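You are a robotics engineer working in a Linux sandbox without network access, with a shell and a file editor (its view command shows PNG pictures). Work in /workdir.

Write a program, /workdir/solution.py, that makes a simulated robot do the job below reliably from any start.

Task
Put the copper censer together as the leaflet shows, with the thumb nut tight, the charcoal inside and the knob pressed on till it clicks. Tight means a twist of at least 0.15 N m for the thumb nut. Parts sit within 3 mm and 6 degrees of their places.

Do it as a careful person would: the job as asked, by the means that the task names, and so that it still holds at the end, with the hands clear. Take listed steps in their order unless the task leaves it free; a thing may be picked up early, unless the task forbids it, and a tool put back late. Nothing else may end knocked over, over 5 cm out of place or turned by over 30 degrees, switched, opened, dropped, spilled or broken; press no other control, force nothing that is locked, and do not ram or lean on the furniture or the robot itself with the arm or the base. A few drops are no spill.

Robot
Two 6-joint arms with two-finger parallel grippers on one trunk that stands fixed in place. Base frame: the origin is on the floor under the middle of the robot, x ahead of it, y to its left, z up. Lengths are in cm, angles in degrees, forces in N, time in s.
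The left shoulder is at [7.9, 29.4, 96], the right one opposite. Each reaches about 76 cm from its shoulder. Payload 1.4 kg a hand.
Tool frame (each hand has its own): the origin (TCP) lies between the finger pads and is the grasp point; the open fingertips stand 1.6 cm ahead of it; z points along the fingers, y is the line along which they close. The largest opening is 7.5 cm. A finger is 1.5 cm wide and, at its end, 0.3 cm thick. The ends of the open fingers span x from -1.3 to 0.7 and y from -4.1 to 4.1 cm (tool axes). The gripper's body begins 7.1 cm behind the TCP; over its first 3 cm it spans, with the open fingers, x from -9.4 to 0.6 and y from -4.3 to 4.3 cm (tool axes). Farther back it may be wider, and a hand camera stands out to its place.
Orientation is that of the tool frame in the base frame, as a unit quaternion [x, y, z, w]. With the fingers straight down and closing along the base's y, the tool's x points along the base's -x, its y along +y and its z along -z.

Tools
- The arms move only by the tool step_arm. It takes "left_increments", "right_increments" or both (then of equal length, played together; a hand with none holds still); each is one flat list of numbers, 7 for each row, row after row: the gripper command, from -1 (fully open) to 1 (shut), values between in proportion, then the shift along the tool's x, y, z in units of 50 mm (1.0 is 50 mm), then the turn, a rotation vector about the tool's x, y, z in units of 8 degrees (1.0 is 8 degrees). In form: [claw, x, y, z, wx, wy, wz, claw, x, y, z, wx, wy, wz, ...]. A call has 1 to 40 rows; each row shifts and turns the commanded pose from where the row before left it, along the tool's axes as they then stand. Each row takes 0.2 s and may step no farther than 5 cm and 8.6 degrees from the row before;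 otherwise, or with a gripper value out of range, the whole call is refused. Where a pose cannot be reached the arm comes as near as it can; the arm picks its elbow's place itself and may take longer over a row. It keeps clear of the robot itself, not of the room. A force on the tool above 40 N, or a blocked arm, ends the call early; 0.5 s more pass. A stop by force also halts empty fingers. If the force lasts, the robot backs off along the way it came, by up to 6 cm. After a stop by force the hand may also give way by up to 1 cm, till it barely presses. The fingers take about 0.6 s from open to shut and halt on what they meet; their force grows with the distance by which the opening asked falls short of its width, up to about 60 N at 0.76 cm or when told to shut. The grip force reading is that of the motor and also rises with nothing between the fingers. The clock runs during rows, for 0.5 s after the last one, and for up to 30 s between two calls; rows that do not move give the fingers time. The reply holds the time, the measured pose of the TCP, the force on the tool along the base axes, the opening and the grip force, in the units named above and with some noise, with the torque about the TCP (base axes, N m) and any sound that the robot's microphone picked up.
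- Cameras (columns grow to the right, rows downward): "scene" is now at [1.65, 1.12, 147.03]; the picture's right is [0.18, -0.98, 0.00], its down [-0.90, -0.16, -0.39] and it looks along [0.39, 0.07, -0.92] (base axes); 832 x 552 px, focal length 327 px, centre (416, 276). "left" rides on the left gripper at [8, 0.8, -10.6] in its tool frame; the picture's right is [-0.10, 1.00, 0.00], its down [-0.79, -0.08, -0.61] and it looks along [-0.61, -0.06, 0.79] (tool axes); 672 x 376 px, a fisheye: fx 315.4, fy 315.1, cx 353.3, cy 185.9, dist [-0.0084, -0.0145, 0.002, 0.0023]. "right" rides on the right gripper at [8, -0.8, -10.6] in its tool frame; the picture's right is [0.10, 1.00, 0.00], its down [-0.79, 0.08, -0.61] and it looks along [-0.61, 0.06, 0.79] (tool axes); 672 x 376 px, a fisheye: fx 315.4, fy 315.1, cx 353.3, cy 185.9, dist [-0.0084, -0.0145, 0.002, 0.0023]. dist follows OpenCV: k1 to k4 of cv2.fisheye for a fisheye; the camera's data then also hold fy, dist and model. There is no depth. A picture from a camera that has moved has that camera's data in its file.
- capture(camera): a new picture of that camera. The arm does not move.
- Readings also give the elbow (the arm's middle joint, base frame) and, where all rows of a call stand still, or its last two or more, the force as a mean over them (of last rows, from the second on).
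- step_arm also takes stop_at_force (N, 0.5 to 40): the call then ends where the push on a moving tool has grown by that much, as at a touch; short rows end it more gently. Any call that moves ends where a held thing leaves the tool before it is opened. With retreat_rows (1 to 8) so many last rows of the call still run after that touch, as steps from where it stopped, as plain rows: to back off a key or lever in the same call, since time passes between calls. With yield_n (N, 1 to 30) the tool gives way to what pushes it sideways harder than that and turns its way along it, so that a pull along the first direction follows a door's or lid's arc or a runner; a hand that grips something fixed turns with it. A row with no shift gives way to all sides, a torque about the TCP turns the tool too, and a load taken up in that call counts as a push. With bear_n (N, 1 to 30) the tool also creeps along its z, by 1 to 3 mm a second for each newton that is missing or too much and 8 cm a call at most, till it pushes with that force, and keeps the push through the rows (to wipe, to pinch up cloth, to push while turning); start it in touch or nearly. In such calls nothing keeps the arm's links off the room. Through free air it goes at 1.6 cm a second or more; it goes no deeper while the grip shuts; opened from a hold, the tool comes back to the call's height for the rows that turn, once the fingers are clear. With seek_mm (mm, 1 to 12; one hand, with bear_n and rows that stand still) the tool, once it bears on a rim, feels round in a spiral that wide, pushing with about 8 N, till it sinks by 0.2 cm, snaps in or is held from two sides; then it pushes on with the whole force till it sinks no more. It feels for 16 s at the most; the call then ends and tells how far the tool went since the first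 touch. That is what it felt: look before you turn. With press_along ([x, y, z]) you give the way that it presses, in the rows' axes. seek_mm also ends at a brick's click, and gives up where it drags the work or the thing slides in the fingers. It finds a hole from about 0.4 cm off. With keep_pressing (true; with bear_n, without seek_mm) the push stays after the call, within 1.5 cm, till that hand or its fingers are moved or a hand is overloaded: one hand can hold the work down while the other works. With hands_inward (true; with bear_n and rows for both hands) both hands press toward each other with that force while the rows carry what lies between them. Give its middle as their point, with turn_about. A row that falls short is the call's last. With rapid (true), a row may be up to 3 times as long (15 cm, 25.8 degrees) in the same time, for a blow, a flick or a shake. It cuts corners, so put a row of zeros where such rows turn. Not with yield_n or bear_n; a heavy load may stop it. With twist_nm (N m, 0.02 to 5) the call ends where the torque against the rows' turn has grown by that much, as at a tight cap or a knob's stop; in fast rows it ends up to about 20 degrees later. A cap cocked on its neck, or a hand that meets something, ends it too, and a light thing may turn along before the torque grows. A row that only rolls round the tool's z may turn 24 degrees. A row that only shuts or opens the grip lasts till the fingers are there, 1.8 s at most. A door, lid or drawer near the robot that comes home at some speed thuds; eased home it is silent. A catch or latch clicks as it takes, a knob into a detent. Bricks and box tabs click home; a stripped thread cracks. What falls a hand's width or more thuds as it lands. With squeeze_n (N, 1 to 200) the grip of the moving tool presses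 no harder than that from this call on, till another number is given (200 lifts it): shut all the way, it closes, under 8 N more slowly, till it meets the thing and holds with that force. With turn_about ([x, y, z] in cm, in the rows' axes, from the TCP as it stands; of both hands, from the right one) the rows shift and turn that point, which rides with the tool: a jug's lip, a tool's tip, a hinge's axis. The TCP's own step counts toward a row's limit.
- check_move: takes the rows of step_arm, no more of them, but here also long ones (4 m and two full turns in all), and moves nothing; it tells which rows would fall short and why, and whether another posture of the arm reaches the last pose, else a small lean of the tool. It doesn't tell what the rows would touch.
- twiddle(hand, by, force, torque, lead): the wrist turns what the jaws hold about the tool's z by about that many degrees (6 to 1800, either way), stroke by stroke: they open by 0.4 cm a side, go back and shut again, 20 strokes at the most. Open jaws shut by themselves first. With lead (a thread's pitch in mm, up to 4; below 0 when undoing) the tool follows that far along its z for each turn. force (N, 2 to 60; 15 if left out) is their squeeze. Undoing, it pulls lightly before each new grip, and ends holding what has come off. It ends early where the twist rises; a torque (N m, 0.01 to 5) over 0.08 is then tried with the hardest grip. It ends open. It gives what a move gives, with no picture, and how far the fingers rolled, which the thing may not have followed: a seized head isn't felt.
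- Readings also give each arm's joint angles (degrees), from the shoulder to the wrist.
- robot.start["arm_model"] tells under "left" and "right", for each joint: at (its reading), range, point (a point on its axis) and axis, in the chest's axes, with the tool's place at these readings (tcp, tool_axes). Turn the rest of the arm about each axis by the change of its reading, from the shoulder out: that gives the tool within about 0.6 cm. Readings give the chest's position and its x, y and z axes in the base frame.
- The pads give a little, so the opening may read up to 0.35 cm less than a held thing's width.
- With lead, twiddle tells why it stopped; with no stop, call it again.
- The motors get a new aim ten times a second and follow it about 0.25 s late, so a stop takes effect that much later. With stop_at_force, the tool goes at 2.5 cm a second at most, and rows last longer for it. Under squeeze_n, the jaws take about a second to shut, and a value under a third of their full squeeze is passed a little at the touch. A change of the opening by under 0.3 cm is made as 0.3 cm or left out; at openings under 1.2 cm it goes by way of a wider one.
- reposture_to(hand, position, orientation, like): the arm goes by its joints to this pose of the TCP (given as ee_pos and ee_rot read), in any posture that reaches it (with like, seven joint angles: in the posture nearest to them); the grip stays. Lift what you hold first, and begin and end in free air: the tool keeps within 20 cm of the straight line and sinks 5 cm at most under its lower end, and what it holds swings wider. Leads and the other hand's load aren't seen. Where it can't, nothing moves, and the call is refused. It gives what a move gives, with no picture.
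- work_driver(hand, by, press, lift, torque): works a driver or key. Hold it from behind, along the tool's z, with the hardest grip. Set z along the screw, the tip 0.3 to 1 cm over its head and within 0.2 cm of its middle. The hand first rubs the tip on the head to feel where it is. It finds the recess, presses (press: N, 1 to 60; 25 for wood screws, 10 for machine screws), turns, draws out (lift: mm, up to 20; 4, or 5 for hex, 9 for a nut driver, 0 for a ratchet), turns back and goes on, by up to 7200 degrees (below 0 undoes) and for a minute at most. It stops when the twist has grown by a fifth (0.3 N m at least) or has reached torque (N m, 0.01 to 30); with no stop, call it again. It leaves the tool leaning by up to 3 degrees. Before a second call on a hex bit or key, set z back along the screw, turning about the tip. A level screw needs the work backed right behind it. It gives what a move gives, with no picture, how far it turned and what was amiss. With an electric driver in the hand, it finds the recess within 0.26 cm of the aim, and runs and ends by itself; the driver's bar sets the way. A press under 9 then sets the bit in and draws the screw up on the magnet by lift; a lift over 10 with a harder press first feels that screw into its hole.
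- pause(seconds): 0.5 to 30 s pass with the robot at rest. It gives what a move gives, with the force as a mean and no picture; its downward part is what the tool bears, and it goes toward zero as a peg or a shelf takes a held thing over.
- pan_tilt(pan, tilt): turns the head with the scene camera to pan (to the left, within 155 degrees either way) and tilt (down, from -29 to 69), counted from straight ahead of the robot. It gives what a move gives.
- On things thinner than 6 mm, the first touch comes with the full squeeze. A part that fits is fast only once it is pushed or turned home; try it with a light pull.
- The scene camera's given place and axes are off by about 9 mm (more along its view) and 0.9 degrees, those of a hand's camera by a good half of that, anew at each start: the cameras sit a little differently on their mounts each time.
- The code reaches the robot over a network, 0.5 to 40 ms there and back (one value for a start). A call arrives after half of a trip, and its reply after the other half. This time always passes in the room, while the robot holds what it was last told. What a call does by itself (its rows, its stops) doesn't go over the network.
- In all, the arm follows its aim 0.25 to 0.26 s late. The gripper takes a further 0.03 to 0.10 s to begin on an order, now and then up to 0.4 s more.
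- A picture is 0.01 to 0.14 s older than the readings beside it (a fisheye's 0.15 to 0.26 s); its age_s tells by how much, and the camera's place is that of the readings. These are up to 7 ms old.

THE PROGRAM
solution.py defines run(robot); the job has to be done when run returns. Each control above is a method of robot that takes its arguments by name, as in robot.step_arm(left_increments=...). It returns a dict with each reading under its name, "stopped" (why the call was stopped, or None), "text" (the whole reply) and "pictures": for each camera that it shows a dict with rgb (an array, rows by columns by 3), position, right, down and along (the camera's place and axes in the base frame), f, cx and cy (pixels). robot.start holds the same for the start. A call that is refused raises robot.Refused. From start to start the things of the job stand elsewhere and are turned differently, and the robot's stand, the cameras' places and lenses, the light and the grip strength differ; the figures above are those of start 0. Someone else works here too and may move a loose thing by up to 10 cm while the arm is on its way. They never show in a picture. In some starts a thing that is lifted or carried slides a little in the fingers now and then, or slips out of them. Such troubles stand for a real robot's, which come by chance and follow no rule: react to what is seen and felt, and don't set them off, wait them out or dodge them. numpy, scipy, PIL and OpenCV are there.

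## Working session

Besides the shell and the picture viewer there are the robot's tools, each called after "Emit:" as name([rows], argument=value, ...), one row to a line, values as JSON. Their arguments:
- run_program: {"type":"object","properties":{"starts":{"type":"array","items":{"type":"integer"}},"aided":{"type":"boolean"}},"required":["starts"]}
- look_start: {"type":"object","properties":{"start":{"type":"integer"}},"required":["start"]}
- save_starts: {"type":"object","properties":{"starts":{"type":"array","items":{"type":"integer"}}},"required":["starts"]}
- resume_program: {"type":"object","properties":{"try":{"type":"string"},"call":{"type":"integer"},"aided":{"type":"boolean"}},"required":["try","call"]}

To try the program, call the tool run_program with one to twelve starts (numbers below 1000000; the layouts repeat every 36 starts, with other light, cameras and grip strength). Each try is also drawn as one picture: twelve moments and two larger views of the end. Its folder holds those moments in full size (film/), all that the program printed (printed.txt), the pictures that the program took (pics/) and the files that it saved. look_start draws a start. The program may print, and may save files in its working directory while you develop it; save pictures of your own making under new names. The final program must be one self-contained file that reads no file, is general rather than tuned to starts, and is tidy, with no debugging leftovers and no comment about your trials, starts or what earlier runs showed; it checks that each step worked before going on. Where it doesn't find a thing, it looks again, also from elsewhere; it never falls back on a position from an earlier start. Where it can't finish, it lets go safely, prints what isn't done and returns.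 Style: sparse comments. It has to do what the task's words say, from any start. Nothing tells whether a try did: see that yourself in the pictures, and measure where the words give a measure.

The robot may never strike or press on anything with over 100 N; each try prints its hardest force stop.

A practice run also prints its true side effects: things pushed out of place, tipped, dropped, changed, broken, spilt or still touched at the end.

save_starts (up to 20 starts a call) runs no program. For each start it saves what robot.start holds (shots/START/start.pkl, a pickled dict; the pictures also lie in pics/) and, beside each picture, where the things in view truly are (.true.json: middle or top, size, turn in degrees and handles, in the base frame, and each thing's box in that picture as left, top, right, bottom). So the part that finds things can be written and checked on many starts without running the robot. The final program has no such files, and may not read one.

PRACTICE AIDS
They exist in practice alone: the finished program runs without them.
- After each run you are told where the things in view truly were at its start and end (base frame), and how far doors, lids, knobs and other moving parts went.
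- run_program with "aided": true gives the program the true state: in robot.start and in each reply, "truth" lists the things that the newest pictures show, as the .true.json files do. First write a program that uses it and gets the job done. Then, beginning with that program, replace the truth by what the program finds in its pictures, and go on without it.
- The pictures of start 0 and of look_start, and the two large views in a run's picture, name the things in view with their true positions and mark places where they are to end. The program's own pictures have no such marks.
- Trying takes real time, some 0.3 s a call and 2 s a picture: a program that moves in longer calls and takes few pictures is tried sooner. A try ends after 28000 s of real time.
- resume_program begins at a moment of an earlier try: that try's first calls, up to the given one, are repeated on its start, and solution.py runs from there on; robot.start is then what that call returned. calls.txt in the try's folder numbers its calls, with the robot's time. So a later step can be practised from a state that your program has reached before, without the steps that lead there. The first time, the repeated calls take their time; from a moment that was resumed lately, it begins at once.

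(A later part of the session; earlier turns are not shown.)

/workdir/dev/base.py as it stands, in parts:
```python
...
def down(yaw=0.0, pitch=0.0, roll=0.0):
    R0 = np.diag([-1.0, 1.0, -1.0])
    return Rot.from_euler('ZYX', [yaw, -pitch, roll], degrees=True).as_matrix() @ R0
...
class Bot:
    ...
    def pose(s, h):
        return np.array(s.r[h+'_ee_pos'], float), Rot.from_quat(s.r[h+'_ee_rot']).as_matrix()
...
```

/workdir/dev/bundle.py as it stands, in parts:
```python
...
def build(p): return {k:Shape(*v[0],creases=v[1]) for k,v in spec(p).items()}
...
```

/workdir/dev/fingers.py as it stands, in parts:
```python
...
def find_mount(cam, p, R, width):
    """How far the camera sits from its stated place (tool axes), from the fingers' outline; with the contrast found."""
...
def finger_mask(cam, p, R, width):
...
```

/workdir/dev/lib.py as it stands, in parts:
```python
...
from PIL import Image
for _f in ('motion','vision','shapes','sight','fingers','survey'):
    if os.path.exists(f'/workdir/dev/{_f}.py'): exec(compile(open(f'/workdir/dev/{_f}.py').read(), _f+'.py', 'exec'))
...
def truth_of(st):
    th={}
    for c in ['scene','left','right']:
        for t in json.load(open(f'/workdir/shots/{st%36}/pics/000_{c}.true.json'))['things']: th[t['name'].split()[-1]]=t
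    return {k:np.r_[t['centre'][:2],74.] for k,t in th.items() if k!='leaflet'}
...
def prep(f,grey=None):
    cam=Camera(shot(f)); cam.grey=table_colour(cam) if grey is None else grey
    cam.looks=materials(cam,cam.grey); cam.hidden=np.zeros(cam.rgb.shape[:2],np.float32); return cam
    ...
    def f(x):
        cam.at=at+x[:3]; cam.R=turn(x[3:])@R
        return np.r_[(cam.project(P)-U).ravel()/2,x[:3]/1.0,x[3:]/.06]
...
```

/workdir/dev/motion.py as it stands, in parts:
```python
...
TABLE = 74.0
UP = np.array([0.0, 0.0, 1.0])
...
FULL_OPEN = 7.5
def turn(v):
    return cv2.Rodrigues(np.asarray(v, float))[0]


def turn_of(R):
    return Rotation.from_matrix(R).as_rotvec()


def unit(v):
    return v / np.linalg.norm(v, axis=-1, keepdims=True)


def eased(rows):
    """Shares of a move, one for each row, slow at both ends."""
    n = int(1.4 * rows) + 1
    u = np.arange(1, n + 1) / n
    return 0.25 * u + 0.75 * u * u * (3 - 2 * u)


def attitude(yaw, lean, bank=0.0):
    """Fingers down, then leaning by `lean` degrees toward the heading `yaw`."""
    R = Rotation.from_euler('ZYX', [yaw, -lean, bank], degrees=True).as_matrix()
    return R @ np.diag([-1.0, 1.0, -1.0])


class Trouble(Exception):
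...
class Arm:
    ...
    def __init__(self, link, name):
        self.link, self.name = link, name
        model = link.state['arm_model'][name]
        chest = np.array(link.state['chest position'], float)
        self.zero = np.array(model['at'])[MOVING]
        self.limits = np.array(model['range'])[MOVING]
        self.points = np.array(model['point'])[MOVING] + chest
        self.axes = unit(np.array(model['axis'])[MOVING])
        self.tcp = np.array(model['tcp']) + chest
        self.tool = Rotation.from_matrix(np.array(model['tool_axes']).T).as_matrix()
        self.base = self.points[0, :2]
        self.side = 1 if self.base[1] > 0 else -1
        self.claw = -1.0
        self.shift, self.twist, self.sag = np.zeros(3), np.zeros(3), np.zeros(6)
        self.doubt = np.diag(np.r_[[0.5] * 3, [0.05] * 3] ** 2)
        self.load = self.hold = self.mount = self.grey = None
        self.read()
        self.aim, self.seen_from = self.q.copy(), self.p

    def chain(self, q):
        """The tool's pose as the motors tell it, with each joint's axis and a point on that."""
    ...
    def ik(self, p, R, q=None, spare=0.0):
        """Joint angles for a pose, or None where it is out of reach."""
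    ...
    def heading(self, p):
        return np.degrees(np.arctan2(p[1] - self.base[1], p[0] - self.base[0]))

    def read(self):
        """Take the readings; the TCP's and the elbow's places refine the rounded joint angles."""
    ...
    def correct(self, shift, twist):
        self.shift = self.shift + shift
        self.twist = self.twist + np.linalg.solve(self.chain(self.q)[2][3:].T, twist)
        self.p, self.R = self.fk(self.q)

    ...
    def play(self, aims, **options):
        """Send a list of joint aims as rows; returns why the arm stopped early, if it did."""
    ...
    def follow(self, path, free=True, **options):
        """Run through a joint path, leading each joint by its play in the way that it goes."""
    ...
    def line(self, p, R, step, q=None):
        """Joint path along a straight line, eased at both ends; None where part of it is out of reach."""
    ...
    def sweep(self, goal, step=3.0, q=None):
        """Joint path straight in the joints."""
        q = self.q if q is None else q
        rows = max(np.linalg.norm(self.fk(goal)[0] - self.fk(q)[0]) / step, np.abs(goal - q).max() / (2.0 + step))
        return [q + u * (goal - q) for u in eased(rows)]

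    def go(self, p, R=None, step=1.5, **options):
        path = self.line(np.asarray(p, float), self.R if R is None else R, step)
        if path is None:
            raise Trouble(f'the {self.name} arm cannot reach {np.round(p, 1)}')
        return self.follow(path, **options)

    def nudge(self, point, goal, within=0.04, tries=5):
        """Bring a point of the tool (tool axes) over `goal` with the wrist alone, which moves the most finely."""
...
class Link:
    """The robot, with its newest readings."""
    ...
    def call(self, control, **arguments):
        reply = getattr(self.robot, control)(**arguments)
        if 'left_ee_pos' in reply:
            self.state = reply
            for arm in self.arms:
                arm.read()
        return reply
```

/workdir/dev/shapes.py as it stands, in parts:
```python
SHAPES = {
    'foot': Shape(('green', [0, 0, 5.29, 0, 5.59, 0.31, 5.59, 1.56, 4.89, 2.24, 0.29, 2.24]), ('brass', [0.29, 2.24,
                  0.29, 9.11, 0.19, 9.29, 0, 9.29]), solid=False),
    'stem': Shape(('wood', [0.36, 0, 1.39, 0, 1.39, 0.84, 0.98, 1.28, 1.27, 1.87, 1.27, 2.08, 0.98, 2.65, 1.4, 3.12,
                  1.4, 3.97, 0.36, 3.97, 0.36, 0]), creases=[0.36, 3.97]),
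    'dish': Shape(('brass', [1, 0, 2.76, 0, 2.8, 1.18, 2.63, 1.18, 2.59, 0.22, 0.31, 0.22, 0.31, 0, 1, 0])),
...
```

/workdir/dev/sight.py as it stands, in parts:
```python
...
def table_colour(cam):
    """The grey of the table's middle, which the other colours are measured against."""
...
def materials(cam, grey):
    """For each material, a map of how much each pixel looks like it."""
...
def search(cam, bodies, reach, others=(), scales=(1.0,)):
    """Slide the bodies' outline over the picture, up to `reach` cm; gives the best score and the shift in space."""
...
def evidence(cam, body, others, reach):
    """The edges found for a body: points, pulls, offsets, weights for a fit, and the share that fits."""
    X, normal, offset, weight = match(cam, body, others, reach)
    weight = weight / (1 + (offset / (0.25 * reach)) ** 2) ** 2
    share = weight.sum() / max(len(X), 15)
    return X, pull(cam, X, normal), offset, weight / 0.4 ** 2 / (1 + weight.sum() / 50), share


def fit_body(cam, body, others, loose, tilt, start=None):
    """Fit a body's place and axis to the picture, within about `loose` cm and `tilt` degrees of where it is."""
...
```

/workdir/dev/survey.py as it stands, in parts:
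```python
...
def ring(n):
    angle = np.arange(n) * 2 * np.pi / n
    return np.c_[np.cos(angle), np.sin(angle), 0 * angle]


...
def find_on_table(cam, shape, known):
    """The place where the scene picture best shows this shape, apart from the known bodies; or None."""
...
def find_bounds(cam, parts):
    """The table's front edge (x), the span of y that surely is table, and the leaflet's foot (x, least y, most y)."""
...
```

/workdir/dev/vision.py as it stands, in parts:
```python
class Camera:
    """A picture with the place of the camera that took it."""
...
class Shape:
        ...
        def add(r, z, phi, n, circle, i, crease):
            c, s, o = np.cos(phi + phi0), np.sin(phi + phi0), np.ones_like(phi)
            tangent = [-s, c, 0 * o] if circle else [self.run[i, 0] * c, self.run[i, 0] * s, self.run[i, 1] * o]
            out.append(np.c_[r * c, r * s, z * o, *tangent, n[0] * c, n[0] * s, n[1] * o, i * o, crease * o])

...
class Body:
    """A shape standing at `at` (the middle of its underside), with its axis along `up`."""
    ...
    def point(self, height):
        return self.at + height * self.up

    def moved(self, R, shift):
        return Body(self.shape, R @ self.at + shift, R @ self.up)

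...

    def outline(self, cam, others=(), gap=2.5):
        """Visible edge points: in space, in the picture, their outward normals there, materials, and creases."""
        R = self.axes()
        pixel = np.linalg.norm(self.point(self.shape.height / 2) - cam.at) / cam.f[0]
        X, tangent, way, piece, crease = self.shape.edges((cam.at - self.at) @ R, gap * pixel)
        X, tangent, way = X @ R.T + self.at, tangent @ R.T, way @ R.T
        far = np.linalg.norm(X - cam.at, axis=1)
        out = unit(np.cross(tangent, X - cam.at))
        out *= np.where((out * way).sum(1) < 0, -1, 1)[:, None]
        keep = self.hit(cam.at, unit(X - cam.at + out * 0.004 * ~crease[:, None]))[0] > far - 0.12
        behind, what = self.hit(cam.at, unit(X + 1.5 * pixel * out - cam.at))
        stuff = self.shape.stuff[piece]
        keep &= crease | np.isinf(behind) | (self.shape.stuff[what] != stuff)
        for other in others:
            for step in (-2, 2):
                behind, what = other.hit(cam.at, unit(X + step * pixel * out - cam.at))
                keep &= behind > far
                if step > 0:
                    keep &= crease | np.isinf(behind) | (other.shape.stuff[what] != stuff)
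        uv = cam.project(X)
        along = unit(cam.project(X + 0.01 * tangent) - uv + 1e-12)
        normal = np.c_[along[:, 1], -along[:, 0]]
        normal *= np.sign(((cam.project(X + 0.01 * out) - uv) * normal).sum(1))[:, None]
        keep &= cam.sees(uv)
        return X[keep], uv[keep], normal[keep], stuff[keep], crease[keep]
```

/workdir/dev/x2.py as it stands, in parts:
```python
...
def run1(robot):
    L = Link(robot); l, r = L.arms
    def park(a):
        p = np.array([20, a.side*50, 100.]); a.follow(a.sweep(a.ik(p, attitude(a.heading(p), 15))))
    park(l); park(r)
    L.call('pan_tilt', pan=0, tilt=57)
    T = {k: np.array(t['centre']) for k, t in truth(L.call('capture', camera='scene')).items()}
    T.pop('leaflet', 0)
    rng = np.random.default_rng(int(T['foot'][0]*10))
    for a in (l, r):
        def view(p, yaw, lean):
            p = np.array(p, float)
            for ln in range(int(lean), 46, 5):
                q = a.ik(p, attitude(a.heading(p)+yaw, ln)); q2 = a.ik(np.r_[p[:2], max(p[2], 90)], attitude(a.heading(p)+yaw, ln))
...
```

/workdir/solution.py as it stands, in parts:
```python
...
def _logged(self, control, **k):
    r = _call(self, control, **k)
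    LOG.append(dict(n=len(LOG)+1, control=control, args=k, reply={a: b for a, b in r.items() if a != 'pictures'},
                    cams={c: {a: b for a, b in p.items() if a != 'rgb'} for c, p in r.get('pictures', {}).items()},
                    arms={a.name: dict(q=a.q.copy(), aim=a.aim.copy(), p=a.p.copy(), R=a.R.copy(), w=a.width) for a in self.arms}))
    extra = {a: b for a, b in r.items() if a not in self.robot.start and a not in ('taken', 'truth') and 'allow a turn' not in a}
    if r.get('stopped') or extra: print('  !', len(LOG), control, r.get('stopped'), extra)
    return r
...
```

```bash
cd /workdir; python3 - <<'E'
s=open('dev/vision.py').read()
s=s.replace("""        for other in others:
            for step""","""        for other in filter(lambda other: self.overlaps(other, cam.at), others):
            for step""")
s=s.replace("""    def outline(self""","""    def overlaps(self, other, eye):
        ways = [body.point(body.shape.height / 2) - eye for body in (self, other)]
        sizes = [np.hypot(body.shape.radius, body.shape.height / 2) for body in (self, other)]
        spread = sum(np.arcsin(min(size / np.linalg.norm(way), 1)) for size, way in zip(sizes, ways))
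        return unit(ways[0]) @ unit(ways[1]) > np.cos(spread)

    def outline(self""")
open('dev/vision.py','w').write(s)
s=open('dev/motion.py').read()
s=s.replace("Rotation.from_euler('ZYX', [yaw, -lean, bank], degrees=True)","Rotation.from_euler('ZXY', [yaw, bank, -lean], degrees=True)")
s=s.replace("self.load = self.hold = self.mount = self.grey = None","self.load = self.hold = self.style = self.mount = self.grey = None")
open('dev/motion.py','w').write(s)
E
cat > dev/bench.py <<'E'


class Part(Body):
    def __init__(self, name, at):
        super().__init__(SHAPES[name], at)
        self.name, self.doubt, self.fitted = name, 2.0, name == 'foot'


class Bench:
    """What is known of the parts, and the ways of looking at them."""

    def __init__(self, robot):
        self.link = Link(robot)
        self.arms = self.link.arms
        self.parts, self.sighted = {}, {}
        self.scene_shift, self.bounds = np.zeros(3), None

    def standing(self):
        return [part for part in self.parts.values() if all(arm.load is not part for arm in self.arms)]

    def groups(self):
        """The censer as far as it is built, then each loose part."""
        stack = [part for part in self.standing() if part.fitted]
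        return [stack] * bool(stack) + [[part] for part in self.standing() if not part.fitted]

    def scene(self, tilt=57):
        self.link.call('pan_tilt', pan=0, tilt=tilt)
        cam = Camera(self.link.call('capture', camera='scene')['pictures']['scene'])
        cam.at = cam.at + self.scene_shift
        cam.grey = table_colour(cam)
        cam.looks, cam.hidden = materials(cam, cam.grey), np.zeros(cam.rgb.shape[:2], np.float32)
        return cam

    def picture(self, arm):
        """A picture of the hand's camera, with the tool's pose."""
        cam = Camera(self.link.call('capture', camera=arm.name)['pictures'][arm.name])
        p, R, axes, _ = arm.chain(arm.q)
        if arm.mount is None:
            offset, contrast = find_mount(cam, p, R, arm.width)
            if contrast < 0.25:
                raise Trouble(f'the {arm.name} camera does not show its fingers')
            arm.mount = ((cam.at - p) @ R, R.T @ cam.R, offset)
        place, facing, offset = arm.mount
        R = cam.R @ facing.T
        p, R = cam.at - R @ place + arm.shift, turn(arm.twist @ axes[3:]) @ R
        cam.at, cam.R = p + R @ (place + offset), R @ facing
        if arm.grey is None:
            arm.grey = table_colour(cam)
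        cam.looks, cam.hidden = materials(cam, arm.grey), finger_mask(cam, p, R, arm.width)
        return cam, p, R

    def look(self, arm, wanted=None):
        """Fit the hand's true pose, the held part and the places of the parts in view; gives the parts seen."""
        cam, p, R = self.picture(arm)
        gone = np.linalg.norm(arm.p - arm.seen_from)
        arm.doubt = arm.doubt + np.diag(np.r_[[0.05 + 0.008 * gone] * 3, [np.radians(0.3 + 0.025 * gone)] * 3] ** 2)
        arm.seen_from = arm.p
        if arm.load:
            self.check_hold(arm, cam, p, R)
        held = [arm.hold.moved(R, p)] if arm.load else []
        found = []
        for group in self.groups():
            middle = np.mean([part.point(part.shape.height / 2) for part in group], 0)
            far = np.linalg.norm(middle - cam.at)
            if far < 48 and unit(middle - cam.at) @ cam.R[:, 2] > 0.45:
                blur = np.sqrt(group[0].doubt ** 2 + arm.doubt[0, 0] + arm.doubt[3, 3] * far ** 2)
                reach = np.clip(2.5 * blur, 2.5 if wanted in group else 1.0, 4.5)
                others = [part for part in self.standing() if part not in group] + held
                score, shift = search(cam, group, reach, others, (0.95, 1.0, 1.05) if blur > 0.8 else (1.0,))
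                dbg('   search', group[-1].name, score and round(score, 2), shift, round(reach, 1))
                if score and score > (0.5 if group[0].shape.solid else 0.35):
                    found.append((group, middle, shift))
        seen = self.fit_view(arm, cam, p, found, held)
        arm.view = cam
        dbg_look(self, arm, cam, seen)
        return seen

    def fit_view(self, arm, cam, p, found, held):
        """Least squares for the hand's pose (six numbers) and each found group's place on the table (two each)."""
        n = 6 + 2 * len(found)
        prior = np.diag(np.r_[np.zeros(6), np.repeat([group[0].doubt ** -2 for group, _, _ in found], 2)])
        prior[:6, :6] = np.linalg.inv(arm.doubt)

        def rows(i, X, G):
            J = np.zeros((len(G), n))
            J[:, :6], J[:, 6 + 2 * i:8 + 2 * i] = -np.c_[G, np.cross(X - p, G)], G[:, :2]
            return J

        H, g = prior.copy(), np.zeros(n)
        for i, (_, middle, shift) in enumerate(found):
            G = Body(None, middle, middle + shift - cam.at).axes().T * [[1], [1], [0.08]]
            G *= cam.f[0] / np.linalg.norm(middle - cam.at) / 1.5
            J = rows(i, middle, G)
            H, g = H + J.T @ J, g + J.T @ G @ shift
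        x, at, R, shares = np.linalg.solve(H, g), cam.at, cam.R, []
        for reach in (6, 4, 3, 2, 2, 0):
            cam.at, cam.R = p + x[:3] + turn(x[3:6]) @ (at - p), turn(x[3:6]) @ R
            if not reach:
                break
            bodies = {part: Body(part.shape, part.at, part.up) for part in self.standing()}
            for i, (group, _, _) in enumerate(found):
                for part in group:
                    bodies[part].at[:2] += x[6 + 2 * i:8 + 2 * i]
            front = [body.moved(turn(x[3:6]), p + x[:3] - turn(x[3:6]) @ p) for body in held]
            H, g, shares = prior.copy(), -prior @ x, []
            for i, (group, _, _) in enumerate(found):
                fits = []
                for part in group:
                    others = [body for other, body in bodies.items() if other is not part] + front
                    X, G, offset, weight, share = evidence(cam, bodies[part], others, reach)
                    J = rows(i, X, G)
                    H, g = H + J.T @ (J * weight[:, None]), g + J.T @ (weight * offset)
                    fits.append((share, len(X) + 1e-6))
                shares.append(np.average(*np.array(fits).T[:1], weights=np.array(fits)[:, 1]))
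            x = x + np.linalg.solve(H, g)
        dbg('   fit', x[:3], np.degrees(x[3:6]), [(f[0][-1].name, round(s, 2)) for f, s in zip(found, shares)])
        if min(shares, default=1) < 0.3:
            cam.at, cam.R = at, R
            return self.fit_view(arm, cam, p, [f for f, s in zip(found, shares) if s > min(shares)], held)
        arm.correct(x[:3], x[3:6])
        arm.doubt = np.linalg.inv(H)[:6, :6]
        for i, (group, _, _) in enumerate(found):
            for part in group:
                part.at[:2] += x[6 + 2 * i:8 + 2 * i]
                part.doubt = 0.5
        return [part for group, _, _ in found for part in group]

    def check_hold(self, arm, cam, p, R):
        """Follow the held part in the fingers."""
        body, others = arm.hold.moved(R, p), self.standing()
        fitted, share = fit_body(cam, body, others, 0.1, 1.5)
        dbg('   hold', round(share, 2), (fitted.at - body.at) @ R, np.degrees(fitted.up - body.up) @ R)
        if share < 0.4:
            score, shift = search(cam, [body], 1.5, others)
            slid, better = fit_body(cam, body, others, 0.6, 8, shift)
            dbg('   hold again', score, round(better, 2), (slid.at - body.at) @ R, np.degrees(slid.up - body.up) @ R)
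            if better > max(share + 0.15, 0.4):
                fitted, share = slid, better
        if share >= 0.3:
            arm.hold = fitted.moved(R.T, -R.T @ p)
E
cat > dev/plan.py <<'E'


Grip = namedtuple('Grip', 'height opening squeeze width lean most_lean')
GRIPS = {'foot': Grip(5.2, 3.5, 60, 0.55, 15, 45),
         'stem': Grip(3.3, 5.0, 20, 2.7, 15, 28),
         'dish': Grip(0.9, 7.5, 20, 5.55, 15, 28),
         'bowl': Grip(4.0, 2.6, 60, 0.45, 15, 28),
         'nut': Grip(1.1, 4.8, 20, 2.65, 0, 0),
         'pan': Grip(2.6, 7.2, 20, 4.9, 15, 28),
         'disc': Grip(1.1, 5.4, 10, 3.2, 15, 22),
         'lid': Grip(4.9, 4.0, 50, 1.6, 15, 28),
         'knob': Grip(1.3, 4.6, 30, 2.35, 10, 20)}
PAD = np.array([0.0, 0.0, 1.0])
RIM, RIM_SLOPE = 4.5, 11
FINGER_BALLS = np.array([[0.3, 0.15, 1.3, 0.35], [0.2, 0.25, 0.2, 0.5], [-1.0, 0.25, 0.0, 0.45], [0.0, 0.5, -1.5, 0.8],
                         [-2.3, 0.5, -1.5, 0.7], [-0.4, 0.9, -3.5, 1.2], [-4.0, 0.9, -3.5, 1.1], [-0.8, 1.4, -6.0, 1.6],
                         [-4.0, 1.4, -6.0, 1.6], [-6.5, 1.4, -6.0, 1.5]])
BODY_BALLS = np.array([[x, y, -8.7, 1.7] for x in (-1.0, -4.4, -7.8) for y in (-2.8, 0, 2.8)]
                      + [[8.0, 0, -10.6, 2.6], [4.0, 0, -11.5, 2.0]])


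def grasp_pose(name, at, yaw, lean, side):
    """The tool's pose to hold a part that stands at `at`; the bowl is pinched by its rim, on the left or right."""
    R = attitude(yaw, lean, -RIM_SLOPE * side)
    return at + UP * GRIPS[name].height + side * RIM * attitude(yaw, 0)[:, 1] - R @ PAD, R


def least_lean(arm, p):
    """How far the tool has to lean for the arm to reach these points with ease."""
    lean = np.radians(np.arange(0, 61))
    out = np.linalg.norm(p[..., :2] - arm.base, axis=-1)[..., None] + 4.3 * np.cos(lean) - 24.1 * np.sin(lean) - 2
    up = p[..., 2:] + 24.1 * np.cos(lean) + 4.3 * np.sin(lean) - 96
    return (np.hypot(out, up) > 48.6).sum(-1)


def hand_balls(width, hold=None):
    finger = FINGER_BALLS + [0, width / 2, 0, 0]
    balls = [finger, finger * [1, -1, 1, 1], BODY_BALLS]
    if hold is not None:
        for share in (0.5, 1.0):
            balls.append(np.c_[hold.at + ring(12) @ hold.axes().T * hold.shape.radius * share, np.full(12, 0.1)])
    return np.vstack(balls)


def posts(bodies):
    """Upright cylinders (x, y, radius, top) that enclose the bodies."""
    out = []
    for body in bodies:
        x, y, z = body.at
        out += [[x, y, body.shape.radius, z + body.shape.height]] if body.shape.solid else \
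            [[x, y, body.shape.radius, z + SEATS['stem']], [x, y, 0.3, z + body.shape.height]]
    return np.array(out).reshape(-1, 4)


def room(p, R, balls, bodies, leaflet):
    """The least gap between the hand and the bodies, the leaflet and the robot's shelf, for one or many poses."""
    c = p[..., None, :] + balls[:, :3] @ np.swapaxes(R, -1, -2)
    gaps = [np.where((c[..., 1] > leaflet[1]) & (c[..., 1] < leaflet[2]),
                     0.92 * (leaflet[0] - c[..., 0]) + 0.39 * (c[..., 2] - TABLE), 99),
            np.hypot(np.maximum(c[..., 0] - 16, 0), np.maximum(np.abs(c[..., 2] - 87) - 4, 0))]
    for x, y, radius, top in posts(bodies):
        aside, above = np.hypot(c[..., 0] - x, c[..., 1] - y) - radius, c[..., 2] - top
        gaps.append(np.where((aside > 0) & (above > 0), np.hypot(aside, above), np.maximum(aside, above)))
    return (np.min(gaps, 0) - balls[:, 3]).min(-1)
E
cat > dev/seats.py <<'E'
SEATS = {'foot': 0.0, 'stem': 2.24, 'dish': 6.21, 'bowl': 6.43, 'nut': 8.22, 'pan': 8.22, 'disc': 11.12, 'lid': 10.83,
         'knob': 16.4}
E
sed -i '1s/^/from collections import namedtuple\n\n/' dev/motion.py
cat > dev/dbg.py <<'E'

import pickle, time
np.set_printoptions(precision=2, suppress=True, linewidth=200)
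LOG = []
TRUTH = {}
_call = Link.call
def _logged(self, control, **k):
    r = _call(self, control, **k)
    LOG.append(dict(n=len(LOG)+1, control=control, args=k, reply={a: b for a, b in r.items() if a != 'pictures'},
                    arms={a.name: dict(q=a.q.copy(), aim=a.aim.copy(), p=a.p.copy(), R=a.R.copy(), w=a.width, sag=a.sag.copy()) for a in self.arms}))
    extra = {a: b for a, b in r.items() if a not in self.robot.start and a not in ('taken', 'truth', 'pictures', 'text', 'stopped') and 'allow a turn' not in a and 'mean force' not in a}
    if r.get('stopped') or extra: dbg('  !', control, r.get('stopped'), extra)
    if r.get('truth'):
        TRUTH.clear(); TRUTH.update(truth(r))
    return r
Link.call = _logged
def savelog(): pickle.dump(LOG, open('log.pkl', 'wb'))
def truth(r): return {t['name'].split()[-1]: t for t in r['truth']}
_F = open('dbg.txt', 'w')
def dbg(*a): print(len(LOG), *a, file=_F, flush=True)
def true_at(n): t = TRUTH[n]; return np.r_[t['centre'][:2], t['foot_top_z'][0]]
def dbg_look(bench, arm, cam, seen):
    bodies = list(seen) + ([arm.held()] if arm.load else [])
    LOG[-1]['look'] = dict(at=cam.at, R=cam.R, grey=arm.grey, p=arm.p, Rt=arm.R, w=arm.width, load=arm.load and arm.load.name,
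        bodies={q.name: (q.at.copy(), q.up.copy()) for q in bench.standing()}, held=arm.load and (arm.held().at, arm.held().up), seen=[q.name for q in seen])
    msg = ''
    if arm.load and arm.load.name in TRUTH:
        n = arm.load.name; b = arm.held(); t = TRUTH[n]
        e = b.point(b.shape.height/2) - t['centre']
        msg = f"held {n} at {b.at} up {np.degrees(b.up[:2])} tilt {np.degrees(np.arccos(min(b.up[2],1))):.1f}/{t['tilt']} err {e}"
        if n != 'foot' and 'foot' in TRUTH: msg += f" rel-foot est {b.at[:2]-bench.parts['foot'].at[:2]} err {e[:2]-(bench.parts['foot'].at-true_at('foot'))[:2]}"
    dbg('LOOK', arm.name, 'p', arm.p, 'shift', arm.shift, 'twist', np.degrees(arm.twist), ' '.join(f"{q.name}{(q.at-true_at(q.name))[:2]}" if q.name in TRUTH else q.name for q in seen), msg)
    im = (255*(cam.rgb/255)**.75).astype(np.uint8); im = cv2.resize(im, None, fx=2, fy=2, interpolation=cv2.INTER_CUBIC)
    allb = bench.standing() + bodies[len(seen):]
    for b in allb:
        if unit(b.at-cam.at) @ cam.R[:, 2] < .4: continue
        col = (255, 0, 255) if b not in bench.standing() else (0, 255, 255) if b in seen else (255, 0, 0)
        for u in b.outline(cam, [o for o in allb if o is not b], 4)[1]:
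            cv2.circle(im, tuple(int(v*16) for v in u*2+.5), 14, col, -1, cv2.LINE_AA, 4)
    cv2.imwrite(f'look{len(LOG):03d}.jpg', im[::-1, ::-1, ::-1], [cv2.IMWRITE_JPEG_QUALITY, 88])
E
sed -i "s/'fingers','survey')/'fingers','survey','seats','bench','plan')/" dev/lib.py; echo "def dbg(*a): pass
def dbg_look(*a): pass" >> dev/lib.py
```

```text
(no output)
```

```bash
cd /workdir; cat >> dev/plan.py <<'E'


Route = namedtuple('Route', 'cost arm lean side yaw end_yaw')


class Planner(Bench):
    """Chooses the arm, the grasp and the places on the table."""

    def best_yaw(self, arm, name, at, lean, side, bodies, rise):
        """The cheapest clear heading for holding a part at `at` and up to `rise` above: (cost, yaw), or None."""
        if least_lean(arm, grasp_pose(name, at + UP * rise, arm.heading(at), lean, side)[0]) > lean + 3:
            return None
        options = []
        for twist in (0, 12, -12, 25, -25, 40, -40, 60, -60, 85, -85):
            p, R = grasp_pose(name, at, arm.heading(at) + twist, lean, side)
            gap = room(p + UP * [[0], [5]], R, hand_balls(GRIPS[name].opening), bodies, self.bounds[2]).min()
            if gap > 0.3:
                options.append((0.3 * abs(twist) + 20 * max(1.5 - gap, 0), twist, p, R))
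        for cost, twist, p, R in sorted(options, key=lambda option: option[0]):
            q = arm.ik(p, R, spare=2)
            if q is not None and arm.ik(p + UP * rise, R, q, spare=2) is not None:
                return cost, arm.heading(at) + twist
        return None

    def route(self, part, start, end, on_censer):
        """The best way for one hand to take a part from `start` to `end`, or None."""
        grip, best = GRIPS[part.name], None
        others = [other for other in self.standing() if other is not part]
        most = grip.most_lean if on_censer else 48
        rise = max(ROD - SEATS[part.name], 0) + 1.0 if on_censer else 2.0
        for lean in [*range(grip.lean, most, 4), most]:
            for arm in self.arms:
                for side in (1, -1) if part.name == 'bowl' else (0,):
                    if best and best.cost < lean:
                        return best
                    first = self.best_yaw(arm, part.name, start, lean, side, others, 2.0)
                    last = first and self.best_yaw(arm, part.name, end, lean, side,
                                                   [o for o in others if not (on_censer and o.fitted)], rise)
                    if last and (not best or lean + first[0] + 2 * last[0] < best.cost):
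                        best = Route(lean + first[0] + 2 * last[0], arm, lean, side, first[1], last[1])
        return best

    def spots(self, part):
        """Places on the table for a part, and their gaps to the other standing parts."""
        front, (low, high), leaflet = self.bounds
        radius = part.shape.radius
        xs, ys = np.arange(max(front + radius + 1.5, 30), 64, 1.0), np.arange(low + radius, high - radius, 1.0)
        spots = np.stack(np.meshgrid(xs, ys, [TABLE]), -1).reshape(-1, 3)
        spots = spots[spots[:, 0] + radius + 3 < leaflet[0]]
        others = [other for other in self.standing() if other is not part]
        gaps = [np.linalg.norm((spots - other.at)[:, :2], axis=1) - radius - other.shape.radius for other in others]
        return spots, others, np.array(gaps).reshape(len(others), len(spots))

    def choose_site(self):
        """Where to build: an upright hand must reach the nut, and the censer must not bar the way to other parts."""
        foot = self.parts['foot']
        spots, others, gaps = self.spots(foot)
        leans = np.array([least_lean(arm, spots + UP * 13.5) for arm in self.arms])
        near = np.min([np.linalg.norm(spots[:, :2] - arm.base, axis=1) for arm in self.arms], 0)
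        cost = 30 * leans.min(0) + 0.6 * leans.max(0) + 4 * np.maximum(36 - near, 0)
        cost += (30 * (gaps < 1.2) + 1.5 * np.clip(4 - gaps, 0, 3)).sum(0)
        for part, gap in zip(others, gaps):
            top, ways = TABLE + max(SEATS[part.name] + 1, ROD), []
            for arm in self.arms:
                lean = max(least_lean(arm, part.at + UP * 6), GRIPS[part.name].lean)
                for twist in (0, 25, -25):
                    p, R = grasp_pose(part.name, part.at, arm.heading(part.at) + twist, lean + abs(twist) / 8, 0)
                    balls = hand_balls(GRIPS[part.name].opening)
                    c = p + balls[:, :3] @ R.T
                    aside = np.linalg.norm(c[:, :2] - spots[:, None, :2], axis=2) - 5.2
                    free = (np.maximum(aside, c[:, 2] - top) - balls[:, 3]).min(1)
                    ways.append(0.2 * abs(twist) + 0.3 * lean + 50 * (lean > 45) + 10 * np.clip(2 - free, 0, 4))
            cost += np.where(gap < 1.2, 0.3 * 15, np.min(ways, 0))
        cost += 8 * (np.linalg.norm(spots - foot.at, axis=1) > 1)
        return spots[cost.argmin()]

    def staging(self, part, end, keep_off):
        """A route to a free place from where one hand can take the part on to the censer; with that place."""
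        spots, _, gaps = self.spots(part)
        grip = GRIPS[part.name]
        leans = np.array([least_lean(arm, spots + UP * (grip.height + 4)) for arm in self.arms])
        taking = np.array([max(least_lean(arm, part.at + UP * (grip.height + 3)), 15) for arm in self.arms])
        giving = np.array([least_lean(arm, end + UP * (grip.height + 4)) for arm in self.arms])
        onward = np.maximum(leans, giving[:, None]).min(0)
        gap = np.minimum(gaps.min(0), np.linalg.norm(spots - keep_off, axis=1) - 7 - part.shape.radius)
        cost = np.maximum(leans, taking[:, None]).min(0) + np.maximum(onward, grip.lean)
        cost = cost + 4 * np.maximum(6 - gap, 0) + 0.1 * np.linalg.norm(spots - part.at, axis=1)
        cost[(gap < 1.8) | (onward > grip.most_lean)] = np.inf
        best = None
        for _ in range(12):
            if np.isinf(cost.min(initial=np.inf)):
                break
            spot = spots[cost.argmin()]
            first = self.route(part, part.at, spot, False)
            last = first and self.route(part, spot, end, True)
            if last and (not best or first.cost + last.cost < best[0]):
                best = (first.cost + last.cost, first, spot)
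            if best and best[0] < cost.min() + 8:
                break
            cost[np.linalg.norm(spots - spot, axis=1) < 3] = np.inf
        if not best:
            raise Trouble(f'there is no way to bring the {NAMES[part.name]} within reach')
        return best[1:]
E
cat >> dev/seats.py <<'E'
ROD = 9.29
NAMES = {'foot': 'foot', 'stem': 'stem', 'dish': 'ash dish', 'bowl': 'bowl', 'nut': 'thumb nut', 'pan': 'fire pan',
         'disc': 'charcoal', 'lid': 'lid', 'knob': 'knob'}
E
cat > dev/plantest.py <<'E'
exec(open('/workdir/dev/lib.py').read())
import time
class FakeRobot:
    def __init__(s,st): s.start=pickle.load(open(f'shots/{st}/start.pkl','rb'))
for st in [int(a) for a in sys.argv[1:]] or range(36):
    t=time.time(); B=Planner(FakeRobot(st)); T=truth_of(st)
    B.parts={n:Part(n,T[n]) for n in T}
    cam=prep(f'shots/{st}/pics/000_scene.png')
    fr=min(p.at[0]-p.shape.radius for p in B.parts.values())
    lf=None
    for c in ['scene','left','right']:
        for x in json.load(open(f'/workdir/shots/{st}/pics/000_{c}.true.json'))['things']:
            if x['name']=='leaflet': lf=x['centre']
    leaf=(lf[0]-10.6,lf[1]-24,lf[1]+24) if lf else (max(p.at[0]+p.shape.radius for p in B.parts.values())+1,-25,25)
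    B.bounds=(fr-1,(min(p.at[1]-p.shape.radius for p in B.parts.values()),max(p.at[1]+p.shape.radius for p in B.parts.values())),leaf)
    site=B.choose_site(); out=[f'{st} front {fr:.0f} site {site[:2]}']; foot=B.parts['foot']
    f=lambda r,at,end: f"{r.arm.name[0]}{r.lean}"+(f"/{r.yaw-r.arm.heading(at):.0f}" if abs(r.yaw-r.arm.heading(at))>1 else '')+(f"e{r.end_yaw-r.arm.heading(end):.0f}" if abs(r.end_yaw-r.arm.heading(end))>1 else '')+('!' if r.cost>r.lean+20 else '')
    try:
        for p in B.parts.values():
            if p is not foot and np.linalg.norm(p.at-site)-5.59-p.shape.radius<1.2:
                r,spot=B.staging(p,site+UP*SEATS[p.name],site); out.append(f'CLEAR {p.name} {f(r,p.at,spot)}'); p.at=spot
        r=B.route(foot,foot.at,site,False); out.append('foot '+(f(r,foot.at,site) if r else 'NONE')); foot.at=site
        for n in list(SEATS)[1:]:
            p=B.parts[n]; end=site+UP*SEATS[n]; r=B.route(p,p.at,end,True); s=''
            if not r:
                r,spot=B.staging(p,end,site); s=f(r,p.at,spot)+'>'; p.at=spot; r=B.route(p,p.at,end,True)
            out.append(f'{n} {s}{f(r,p.at,end)}'); p.at=end; p.fitted=True
    except Trouble as e: out.append('FAIL '+str(e))
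    print(' '.join(out),f'{time.time()-t:.0f}s',flush=True)
E
time python3 dev/plantest.py
```

```text
0 front 33 site [42.39  7.41] CLEAR knob l10 foot l15 stem l15 dish l15 bowl l15 nut l20/-25>l0 pan r19 disc l15 lid r23 knob l10 0s
1 front 34 site [40.29 -3.15] foot l15 stem l15 dish l15/12 bowl l15 nut r0 pan r15 disc r22 lid r23 knob l14 0s
2 front 33 site [ 48.02 -19.35] foot r15 stem l15>r15 dish l15>r15 bowl l15>r15 nut l0>r0 pan r15 disc r15/40 lid r15 knob r10 0s
3 front 27 site [ 36.65 -10.25] foot l15 stem l15 dish l15 bowl r15 nut l0>r0 pan r15/60 disc r15 lid r15 knob l20/12 0s
4 front 34 site [ 41.51 -25.48] foot r27 stem l15>r15 dish r23 bowl l15>r15 nut r12/12>r0 pan r15 disc r15 lid r15/-12 knob l10>r10 0s
5 front 34 site [40.12 -2.75] CLEAR nut r0e25 foot r15 stem l15 dish l15 bowl l15 nut r4e-12!>r0 pan r15 disc r15 lid r15 knob r10 1s
6 front 37 site [43.31 -8.85] foot r15 stem l23 dish l19 bowl l27 nut r16>r0 pan r15 disc r15 lid r15 knob r10 0s
7 front 44 site [ 49.99 -26.75] foot r15 stem r15 dish l15e-40!>r15/25! bowl r48/60>r23 FAIL there is no way to bring the thumb nut within reach 1s
8 front 30 site [39.59 -2.15] CLEAR pan l15 foot r19 stem l15 dish l15 bowl l15 nut r0/12 pan l15 disc r15 lid r15 knob r10 0s
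9 front 25 site [ 38.51 -12.45] CLEAR disc r15 foot l19 stem r15 dish r15 bowl l23 nut r0 pan r15/25 disc r15/25 lid r15 knob r18 0s
10 front 41 site [ 46.7  -14.25] foot r15 stem r15 dish l15>r15 bowl l23>r23 nut r0 pan r15 disc r15 lid r35/-12>r15 knob r14 0s
11 front 38 site [45.59 13.32] foot l15 stem l15/25 dish l15 bowl l15 nut r44>l0 pan r15>l19 disc r15>l15 lid r31>l23 knob l10 1s
12 front 34 site [39.72  3.35] foot l23 stem l15 dish l15 bowl l23 nut l4>l0 pan r15 disc r15 lid r15 knob l10 0s
13 front 33 site [46.09 13.71] foot l15 stem l15 dish l15 bowl l15 nut l0 pan r15>l15 disc l39!>l15 lid r15>l15 knob l14 1s
14 front 34 site [39.75 -2.55] CLEAR dish r31 foot l15 stem l15 dish r28 bowl l15 nut r12>r0/-85! pan r27/12 disc r15/-25 lid r15 knob l14 1s
15 front 32 site [38.49 -0.85] foot l15 stem l15 dish l15 bowl l15 nut l12>r0/-12 pan r15 disc r15 lid r27 knob l10 0s
16 front 37 site [ 42.99 -10.25] CLEAR pan r15 foot r27 stem r15 dish l23 bowl l27 nut r0/60! pan r15 disc r15 lid r23 knob l14>r10 0s
17 front 26 site [32.35  5.35] CLEAR dish l15 foot r19 stem l15 dish l15 bowl l15 nut r0 pan r15 disc r15 lid r15 knob l10 0s
18 front 32 site [46.45 13.91] foot l15 stem l15 dish l15 bowl l15 nut r12>l0 pan r15>l15 disc l15 lid r15>l15 knob l20 0s
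19 front 31 site [37.49 -2.85] foot r15 stem l19/12 dish l15 bowl l15 nut l20/-25>r0 pan r15 disc r15 lid r15 knob l14 0s
20 front 35 site [41.11  4.82] FAIL there is no way to bring the bowl within reach 0s
21 front 35 site [41.19 -8.55] foot r15 stem l19 dish r15 bowl l19 nut r24/-12>r0 pan r15 disc r15 lid r15 knob l18>r10 1s
22 front 28 site [34.35 -3.18] foot r15 stem l15 dish l15 bowl r15 nut r0 pan r15 disc r15/-40 lid r15 knob l10 0s
23 front 36 site [41.89  5.11] foot l15 stem l15 dish l15 bowl l15 nut l12>l0 pan r15 disc r15/-40 lid r19 knob l10 0s
24 front 41 site [ 47.   -30.35] CLEAR pan r15 foot r15 stem r15 dish l15>r15 bowl l19>r15 nut l36>r0 pan r15 disc r35/12>r15 lid r19/-12 knob l10>r10 0s
25 front 26 site [32.29 -2.29] foot l15 stem l15/40 dish l15 bowl l15 nut l0 pan r15/-12 disc r15 lid l15 knob l10 0s
26 front 39 site [ 44.76 -10.25] CLEAR stem r15 foot r15 stem r15 dish l27 bowl l27 nut r28>r0 pan r15 disc r15 lid r23 knob r10 0s
27 front 31 site [42.65 37.45] foot l15 stem l15 dish l15 bowl l15 nut l0 pan l15 disc l15/25 lid r23>l15 knob l10 0s
28 front 40 site [ 46.   -19.15] FAIL there is no way to bring the lid within reach 0s
29 front 39 site [ 44.72 -11.55] CLEAR disc r15/25 foot r15 stem l43/-12>r19 dish l27 bowl l28 nut r0/-85! pan r23/25 disc r15 lid r15 knob r18 0s
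30 front 32 site [ 39.62 -16.39] CLEAR disc r15 foot r15 stem r15 dish r19 bowl l23>r15 nut r0 pan r15 disc r15 lid r15 knob r10/-12 0s
31 front 44 site [49.61 27.01] CLEAR stem l15 CLEAR dish l23 foot l15 stem l15 dish l15/12 bowl l28 nut r16>l0 pan r15>l15 disc r15>l15 lid r43>l15 knob l42>l10 0s
32 front 33 site [38.82 -4.05] foot r15 stem l15 dish l15 bowl l15 nut r0 pan r15 disc r15 lid r15 knob l14 0s
33 front 39 site [45.19 11.01] foot l15 stem l31/12>l15 dish l15 bowl l19 nut l24/-25>l0 pan r27 disc l48/-40!>l15 lid l27 knob l10 1s
34 front 39 site [ 44.9  -10.45] foot r15 stem l27 dish l27 bowl l31>l27 nut l36e12>r0 pan r15 disc r15 lid r15 knob r10 1s
35 front 29 site [35.09  3.35] foot l15 stem l15/12 dish l15 bowl l15 nut r0/-25 pan r15 disc r15 lid r15 knob l10 0s
real	0m15.168s
user	0m14.649s
sys	0m0.372s
```

```bash
cd /workdir
cat > dev/hands.py <<'E'


class Handler(Planner):
    """Takes parts up and puts them down."""

    def survey(self):
        """Park both arms and find the loose parts in the scene picture."""
        for arm in self.arms:
            self.park(arm)
        for tilt in (57, 50, 64):
            cam, known = self.scene(tilt), [part for part in self.standing() if part.fitted and len(self.groups()[0]) > 1]
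            self.sighted = {}
            for name in ('foot', 'lid', 'bowl', 'dish', 'pan', 'stem', 'disc', 'nut', 'knob'):
                if name not in self.parts or self.parts[name] not in known:
                    at = find_on_table(cam, SHAPES[name], known)
                    if at is not None:
                        self.sighted[name] = at
                        self.parts[name] = Part(name, at)
                        known = known + [self.parts[name]]
            if len(known) == len(SHAPES):
                break
        dbg('survey', {n: (a - true_at(n))[:2] if n in TRUTH else a for n, a in self.sighted.items()})
        if self.bounds is None:
            self.bounds = find_bounds(cam, known)
        missing = [NAMES[name] for name in SHAPES if self.parts.get(name) not in known]
        if missing:
            raise Trouble('cannot find the ' + ', the '.join(missing))

    def get_bearings(self):
        """Each hand's camera looks over the table, which also shows how far the scene camera is off."""
        self.survey()
        middle = np.mean(list(self.sighted.values()), 0)
        for arm in self.arms:
            p = np.array([min(middle[0] - 8, 40), middle[1] * 0.5 + arm.side * 9, TABLE + 19])
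            self.travel(arm, p, attitude(arm.heading(middle), 16))
            self.look(arm)
            self.park(arm)
        shift = np.median([self.parts[name].at - at for name, at in self.sighted.items()], 0)
        front, span, leaflet = self.bounds
        self.bounds = (front + shift[0], np.add(span, shift[1]), np.add(leaflet, shift[[0, 1, 1]]))
        self.scene_shift = shift
        dbg('bounds', self.bounds, shift)

    def park(self, arm):
        p = np.array([20.0, arm.side * 50, 100])
        if np.linalg.norm(arm.p - p) > 5:
            if self.bounds is None:
                arm.follow(arm.sweep(arm.ik(p, attitude(arm.heading(p), 15))))
            else:
                self.travel(arm, p, attitude(arm.heading(p), 15), 4.0)

    def within_reach(self, arm, p, R):
        """The pose, leaning further out where the arm would not reach it otherwise."""
        out, across, _ = attitude(arm.heading(p), 0).T * [[-1], [1], [1]]
        more = max(least_lean(arm, p) - np.degrees(np.arcsin(R[:, 2] @ out)), 0)
        if arm.ik(p, R, arm.q, spare=1) is not None:
            return p, R
        for extra in np.arange(more, more + 25, 4):
            if arm.ik(p, turn(-np.radians(extra) * across) @ R, spare=1) is not None:
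                return p, turn(-np.radians(extra) * across) @ R
        return p, R

    def travel(self, arm, p, R, step=2.5):
        """Go to a pose by the lowest way that is clear."""
        for other in self.arms:
            if other is not arm and np.linalg.norm(p[:2] - [20, arm.side * 50]) > 5:
                self.park(other)
        balls = hand_balls(max(arm.width, FULL_OPEN * (1 - arm.claw) / 2), arm.hold)
        (p, R), best = self.within_reach(arm, p, R), None
        for z in np.arange(min(arm.p[2], p[2]), max(TABLE + 33, p[2] + 1), 2.0):
            start, end = (np.r_[at[:2], max(z, at[2])] for at in (arm.p, p))
            rise = arm.line(*self.within_reach(arm, start, arm.R), 2.0) if start[2] > arm.p[2] + 0.1 else [arm.q]
            over = arm.ik(*self.within_reach(arm, end, R))
            if rise is None or over is None:
                continue
            across = arm.sweep(over, step, rise[-1])
            sink = arm.line(p, R, 1.5, over) if end[2] > p[2] + 0.1 else []
            if sink is None:
                continue
            ps, Rs = (np.array(v) for v in zip(*map(arm.fk, arm.sweep(over, 1.0, rise[-1]))))
            gaps = np.minimum(room(ps, Rs, balls, self.standing(), self.bounds[2]),
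                              (ps[:, None, 2] + balls[:, :3] @ Rs[:, 2].T[None].swapaxes(0, 2)[..., 0].T).min() if 0 else
                              (ps[:, 2:] + Rs[:, 2] @ balls[:, :3].T - balls[:, 3]).min(1) - TABLE)
            margin = np.min(gaps - np.clip(0.6 + 0.3 * np.linalg.norm(ps - p, axis=1), 0, 2.5))
            if not best or margin > best[0]:
                best = (margin, rise + across + sink)
            if margin > 0:
                break
        if not best or best[0] < -2.5:
            raise Trouble(f'the {arm.name} arm has no clear way to {np.round(p)}')
        dbg('travel', arm.name, p, 'z', z, 'margin', round(best[0], 1), len(best[1]))
        arm.follow(best[1])
        dbg('   at', arm.p - p, np.degrees(turn_of(arm.R @ R.T)), 'sag', arm.sag)

    def sight(self, arm, part):
        if part not in self.look(arm, part):
            raise Trouble(f'the {NAMES[part.name]} is not where it was')

    def pick(self, part, route):
        arm, grip = route.arm, GRIPS[part.name]

        def pose(above):
            return grasp_pose(part.name, part.at + UP * above, route.yaw, route.lean, route.side)

        dbg('PICK', part.name, route[2:], arm.name)
        clear = part.shape.height - grip.height + 0.8
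        arm.claw = 1 - 2 * grip.opening / FULL_OPEN
        self.travel(arm, *pose(clear + 3.5))
        self.sight(arm, part)
        arm.go(*self.within_reach(arm, *pose(clear + 0.5)))
        self.sight(arm, part)
        arm.go(*pose(0.1), step=0.7)
        self.sight(arm, part)
        p, R = pose(0)
        dbg('   miss', arm.p - p)
        if abs(arm.p[2] - p[2] - 0.05) > 0.25 or np.linalg.norm((arm.p - p)[:2]) > 0.5:
            arm.go(p, R, step=0.5)
        arm.nudge(PAD, p + R @ PAD, 0.06)
        dbg('   miss', arm.p - p)
        arm.grip(0, grip.squeeze, 6)
        dbg('   width', arm.width, 'moved', arm.p - p)
        if abs(arm.width - grip.width) > 0.3:
            raise Trouble(f'the fingers missed the {NAMES[part.name]}')
        arm.load, arm.hold, arm.style = part, part.moved(arm.R.T, -arm.R.T @ arm.p), (route.lean, route.side)
        arm.empty_sag = arm.sag.copy()
        if not route.side:
            arm.hold.at[1] -= arm.hold.point(grip.height)[1]
        p, R = self.within_reach(arm, arm.p + UP * 2.0, arm.R)
        for _ in range(5):
            arm.go(p, R, step=1.0)
            dbg('   lift', arm.p - p, arm.sag)
            if arm.p[2] > p[2] - 0.7:
                break
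        self.look(arm)

    def holding_pose(self, arm, at, yaw):
        """The tool's pose that has the held part stand upright at `at`."""
        lean, side = arm.style
        R = attitude(yaw, lean, -RIM_SLOPE * side)
        R = turn(np.cross(R @ arm.hold.up, UP)) @ R
        return at - R @ arm.hold.at, R

    def release(self, arm, gap=0.6):
        """Let the support take the weight, open a little and rise."""
        part, body = arm.load, arm.held()
        arm.sag = arm.empty_sag
        arm.play([arm.aim + u * (arm.q + arm.sag - arm.aim) for u in eased(2)])
        body = arm.held()
        part.at[:2], part.doubt = body.at[:2], 0.5
        arm.grip(min(arm.width + 2 * gap, FULL_OPEN), rows=4)
        arm.load = arm.hold = None
        top = max(other.at[2] + other.shape.height for other in self.standing()
                  if np.linalg.norm((other.at - part.at)[:2]) < 1)
        arm.go(*self.within_reach(arm, np.r_[arm.p[:2], max(top + 3.2, arm.p[2] + 2.5)], arm.R), step=1.0)

    def lower(self, arm, at, yaw, step=0.6):
        """Lower the held part till it rests at `at`; gives how far it stays above that."""
        for _ in range(3):
            before = arm.p[2]
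            arm.go(*self.holding_pose(arm, at - UP * 0.3, yaw), step=step, free=False)
            above = arm.held().at[2] - at[2]
            dbg('   lower', arm.held().at - at)
            if above < 0.1 or before - arm.p[2] < 0.05:
                break
            at = at
        return above

    def shift_part(self, part, route, spot):
        self.pick(part, route)
        arm = route.arm
        self.travel(arm, *self.holding_pose(arm, spot + UP * 2.0, route.end_yaw))
        self.look(arm)
        self.lower(arm, spot, route.end_yaw)
        self.look(arm)
        self.release(arm)
        self.sight(arm, part)
E
python3 - <<'E'
s=open('/workdir/dev/hands.py').read()
s=s.replace("""                              (ps[:, None, 2] + balls[:, :3] @ Rs[:, 2].T[None].swapaxes(0, 2)[..., 0].T).min() if 0 else\n""","")
s=s.replace("            at = at\n","")
open('/workdir/dev/hands.py','w').write(s)
E
cat > dev/task.py <<'E'


class Builder(Handler):
    def seat(self, name):
        return np.r_[self.parts['foot'].at[:2], TABLE + SEATS[name]]

    def prepare(self):
        self.get_bearings()
        site, foot = self.choose_site(), self.parts['foot']
        dbg('site', site)
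        for part in self.standing():
            if part is not foot and np.linalg.norm(part.at - site) < foot.shape.radius + part.shape.radius + 1.2:
                self.shift_part(part, *self.staging(part, site + UP * SEATS[part.name], site))
        if np.linalg.norm(site - foot.at) > 1:
            self.shift_part(foot, self.route(foot, foot.at, site, False), site)

    def fetch(self, part):
        route = self.route(part, part.at, self.seat(part.name), True)
        if not route:
            self.shift_part(part, *self.staging(part, self.seat(part.name), self.seat('foot')))
            route = self.route(part, part.at, self.seat(part.name), True)
        self.pick(part, route)
        return route.arm, route.end_yaw

    def line_up(self, arm, z, yaw):
        """Hold the part just above the level z, over the censer's axis."""
        foot = self.parts['foot']
        self.travel(arm, *self.holding_pose(arm, np.r_[foot.at[:2], z + 3.5], yaw))
        for above in (1.5, 0.5):
            self.sight(arm, foot)
            arm.go(*self.within_reach(arm, *self.holding_pose(arm, np.r_[foot.at[:2], z + above], yaw)), step=0.6)
            dbg('   over', arm.held().at - np.r_[foot.at[:2], z])
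        for _ in range(3):
            self.sight(arm, foot)
            if np.linalg.norm((arm.held().at - foot.at)[:2]) < 0.05:
                break
            arm.nudge(arm.hold.at, foot.at)
            dbg('   nudged', arm.held().at - np.r_[foot.at[:2], z])

    def thread(self, name):
        part, foot = self.parts[name], self.parts['foot']
        arm, yaw = self.fetch(part)
        self.line_up(arm, TABLE + ROD, yaw)
        for dz in (0.4, 0.5, 0.5, 0.5):
            arm.go(arm.p - UP * dz, step=0.3, free=False)
            dbg('   down', arm.held().at - np.r_[foot.at[:2], TABLE + ROD], 'lead', arm.aim - arm.q - arm.sag)
        self.look(arm)
        if arm.held().at[2] > TABLE + ROD - 0.5:
            raise Trouble('stuck')
        self.lower(arm, self.seat(name), yaw)
        self.look(arm)
        part.at, part.fitted = self.seat(name), True
        self.release(arm)
        part.at = self.seat(name)
        self.look(arm)
E
cat > dev/x3.py <<'E'

def run(robot):
    try:
        B = Builder(robot); B.prepare()
        for n in ('stem', 'dish', 'bowl'): B.thread(n)
    except Trouble as e: print('TROUBLE', e); dbg('TROUBLE', e)
    finally: savelog()
E
cat > build.sh <<'E'
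#!/bin/bash
cd /workdir/dev
cat motion.py vision.py shapes.py seats.py sight.py fingers.py survey.py bench.py plan.py hands.py task.py dbg.py $@ > ../solution.py
python3 -c "import ast;ast.parse(open('/workdir/solution.py').read())"
E
chmod +x build.sh; ./build.sh x3.py; python3 -m pyflakes solution.py 2>&1 | head
```

```text
python3.13: No module named pyflakes
```

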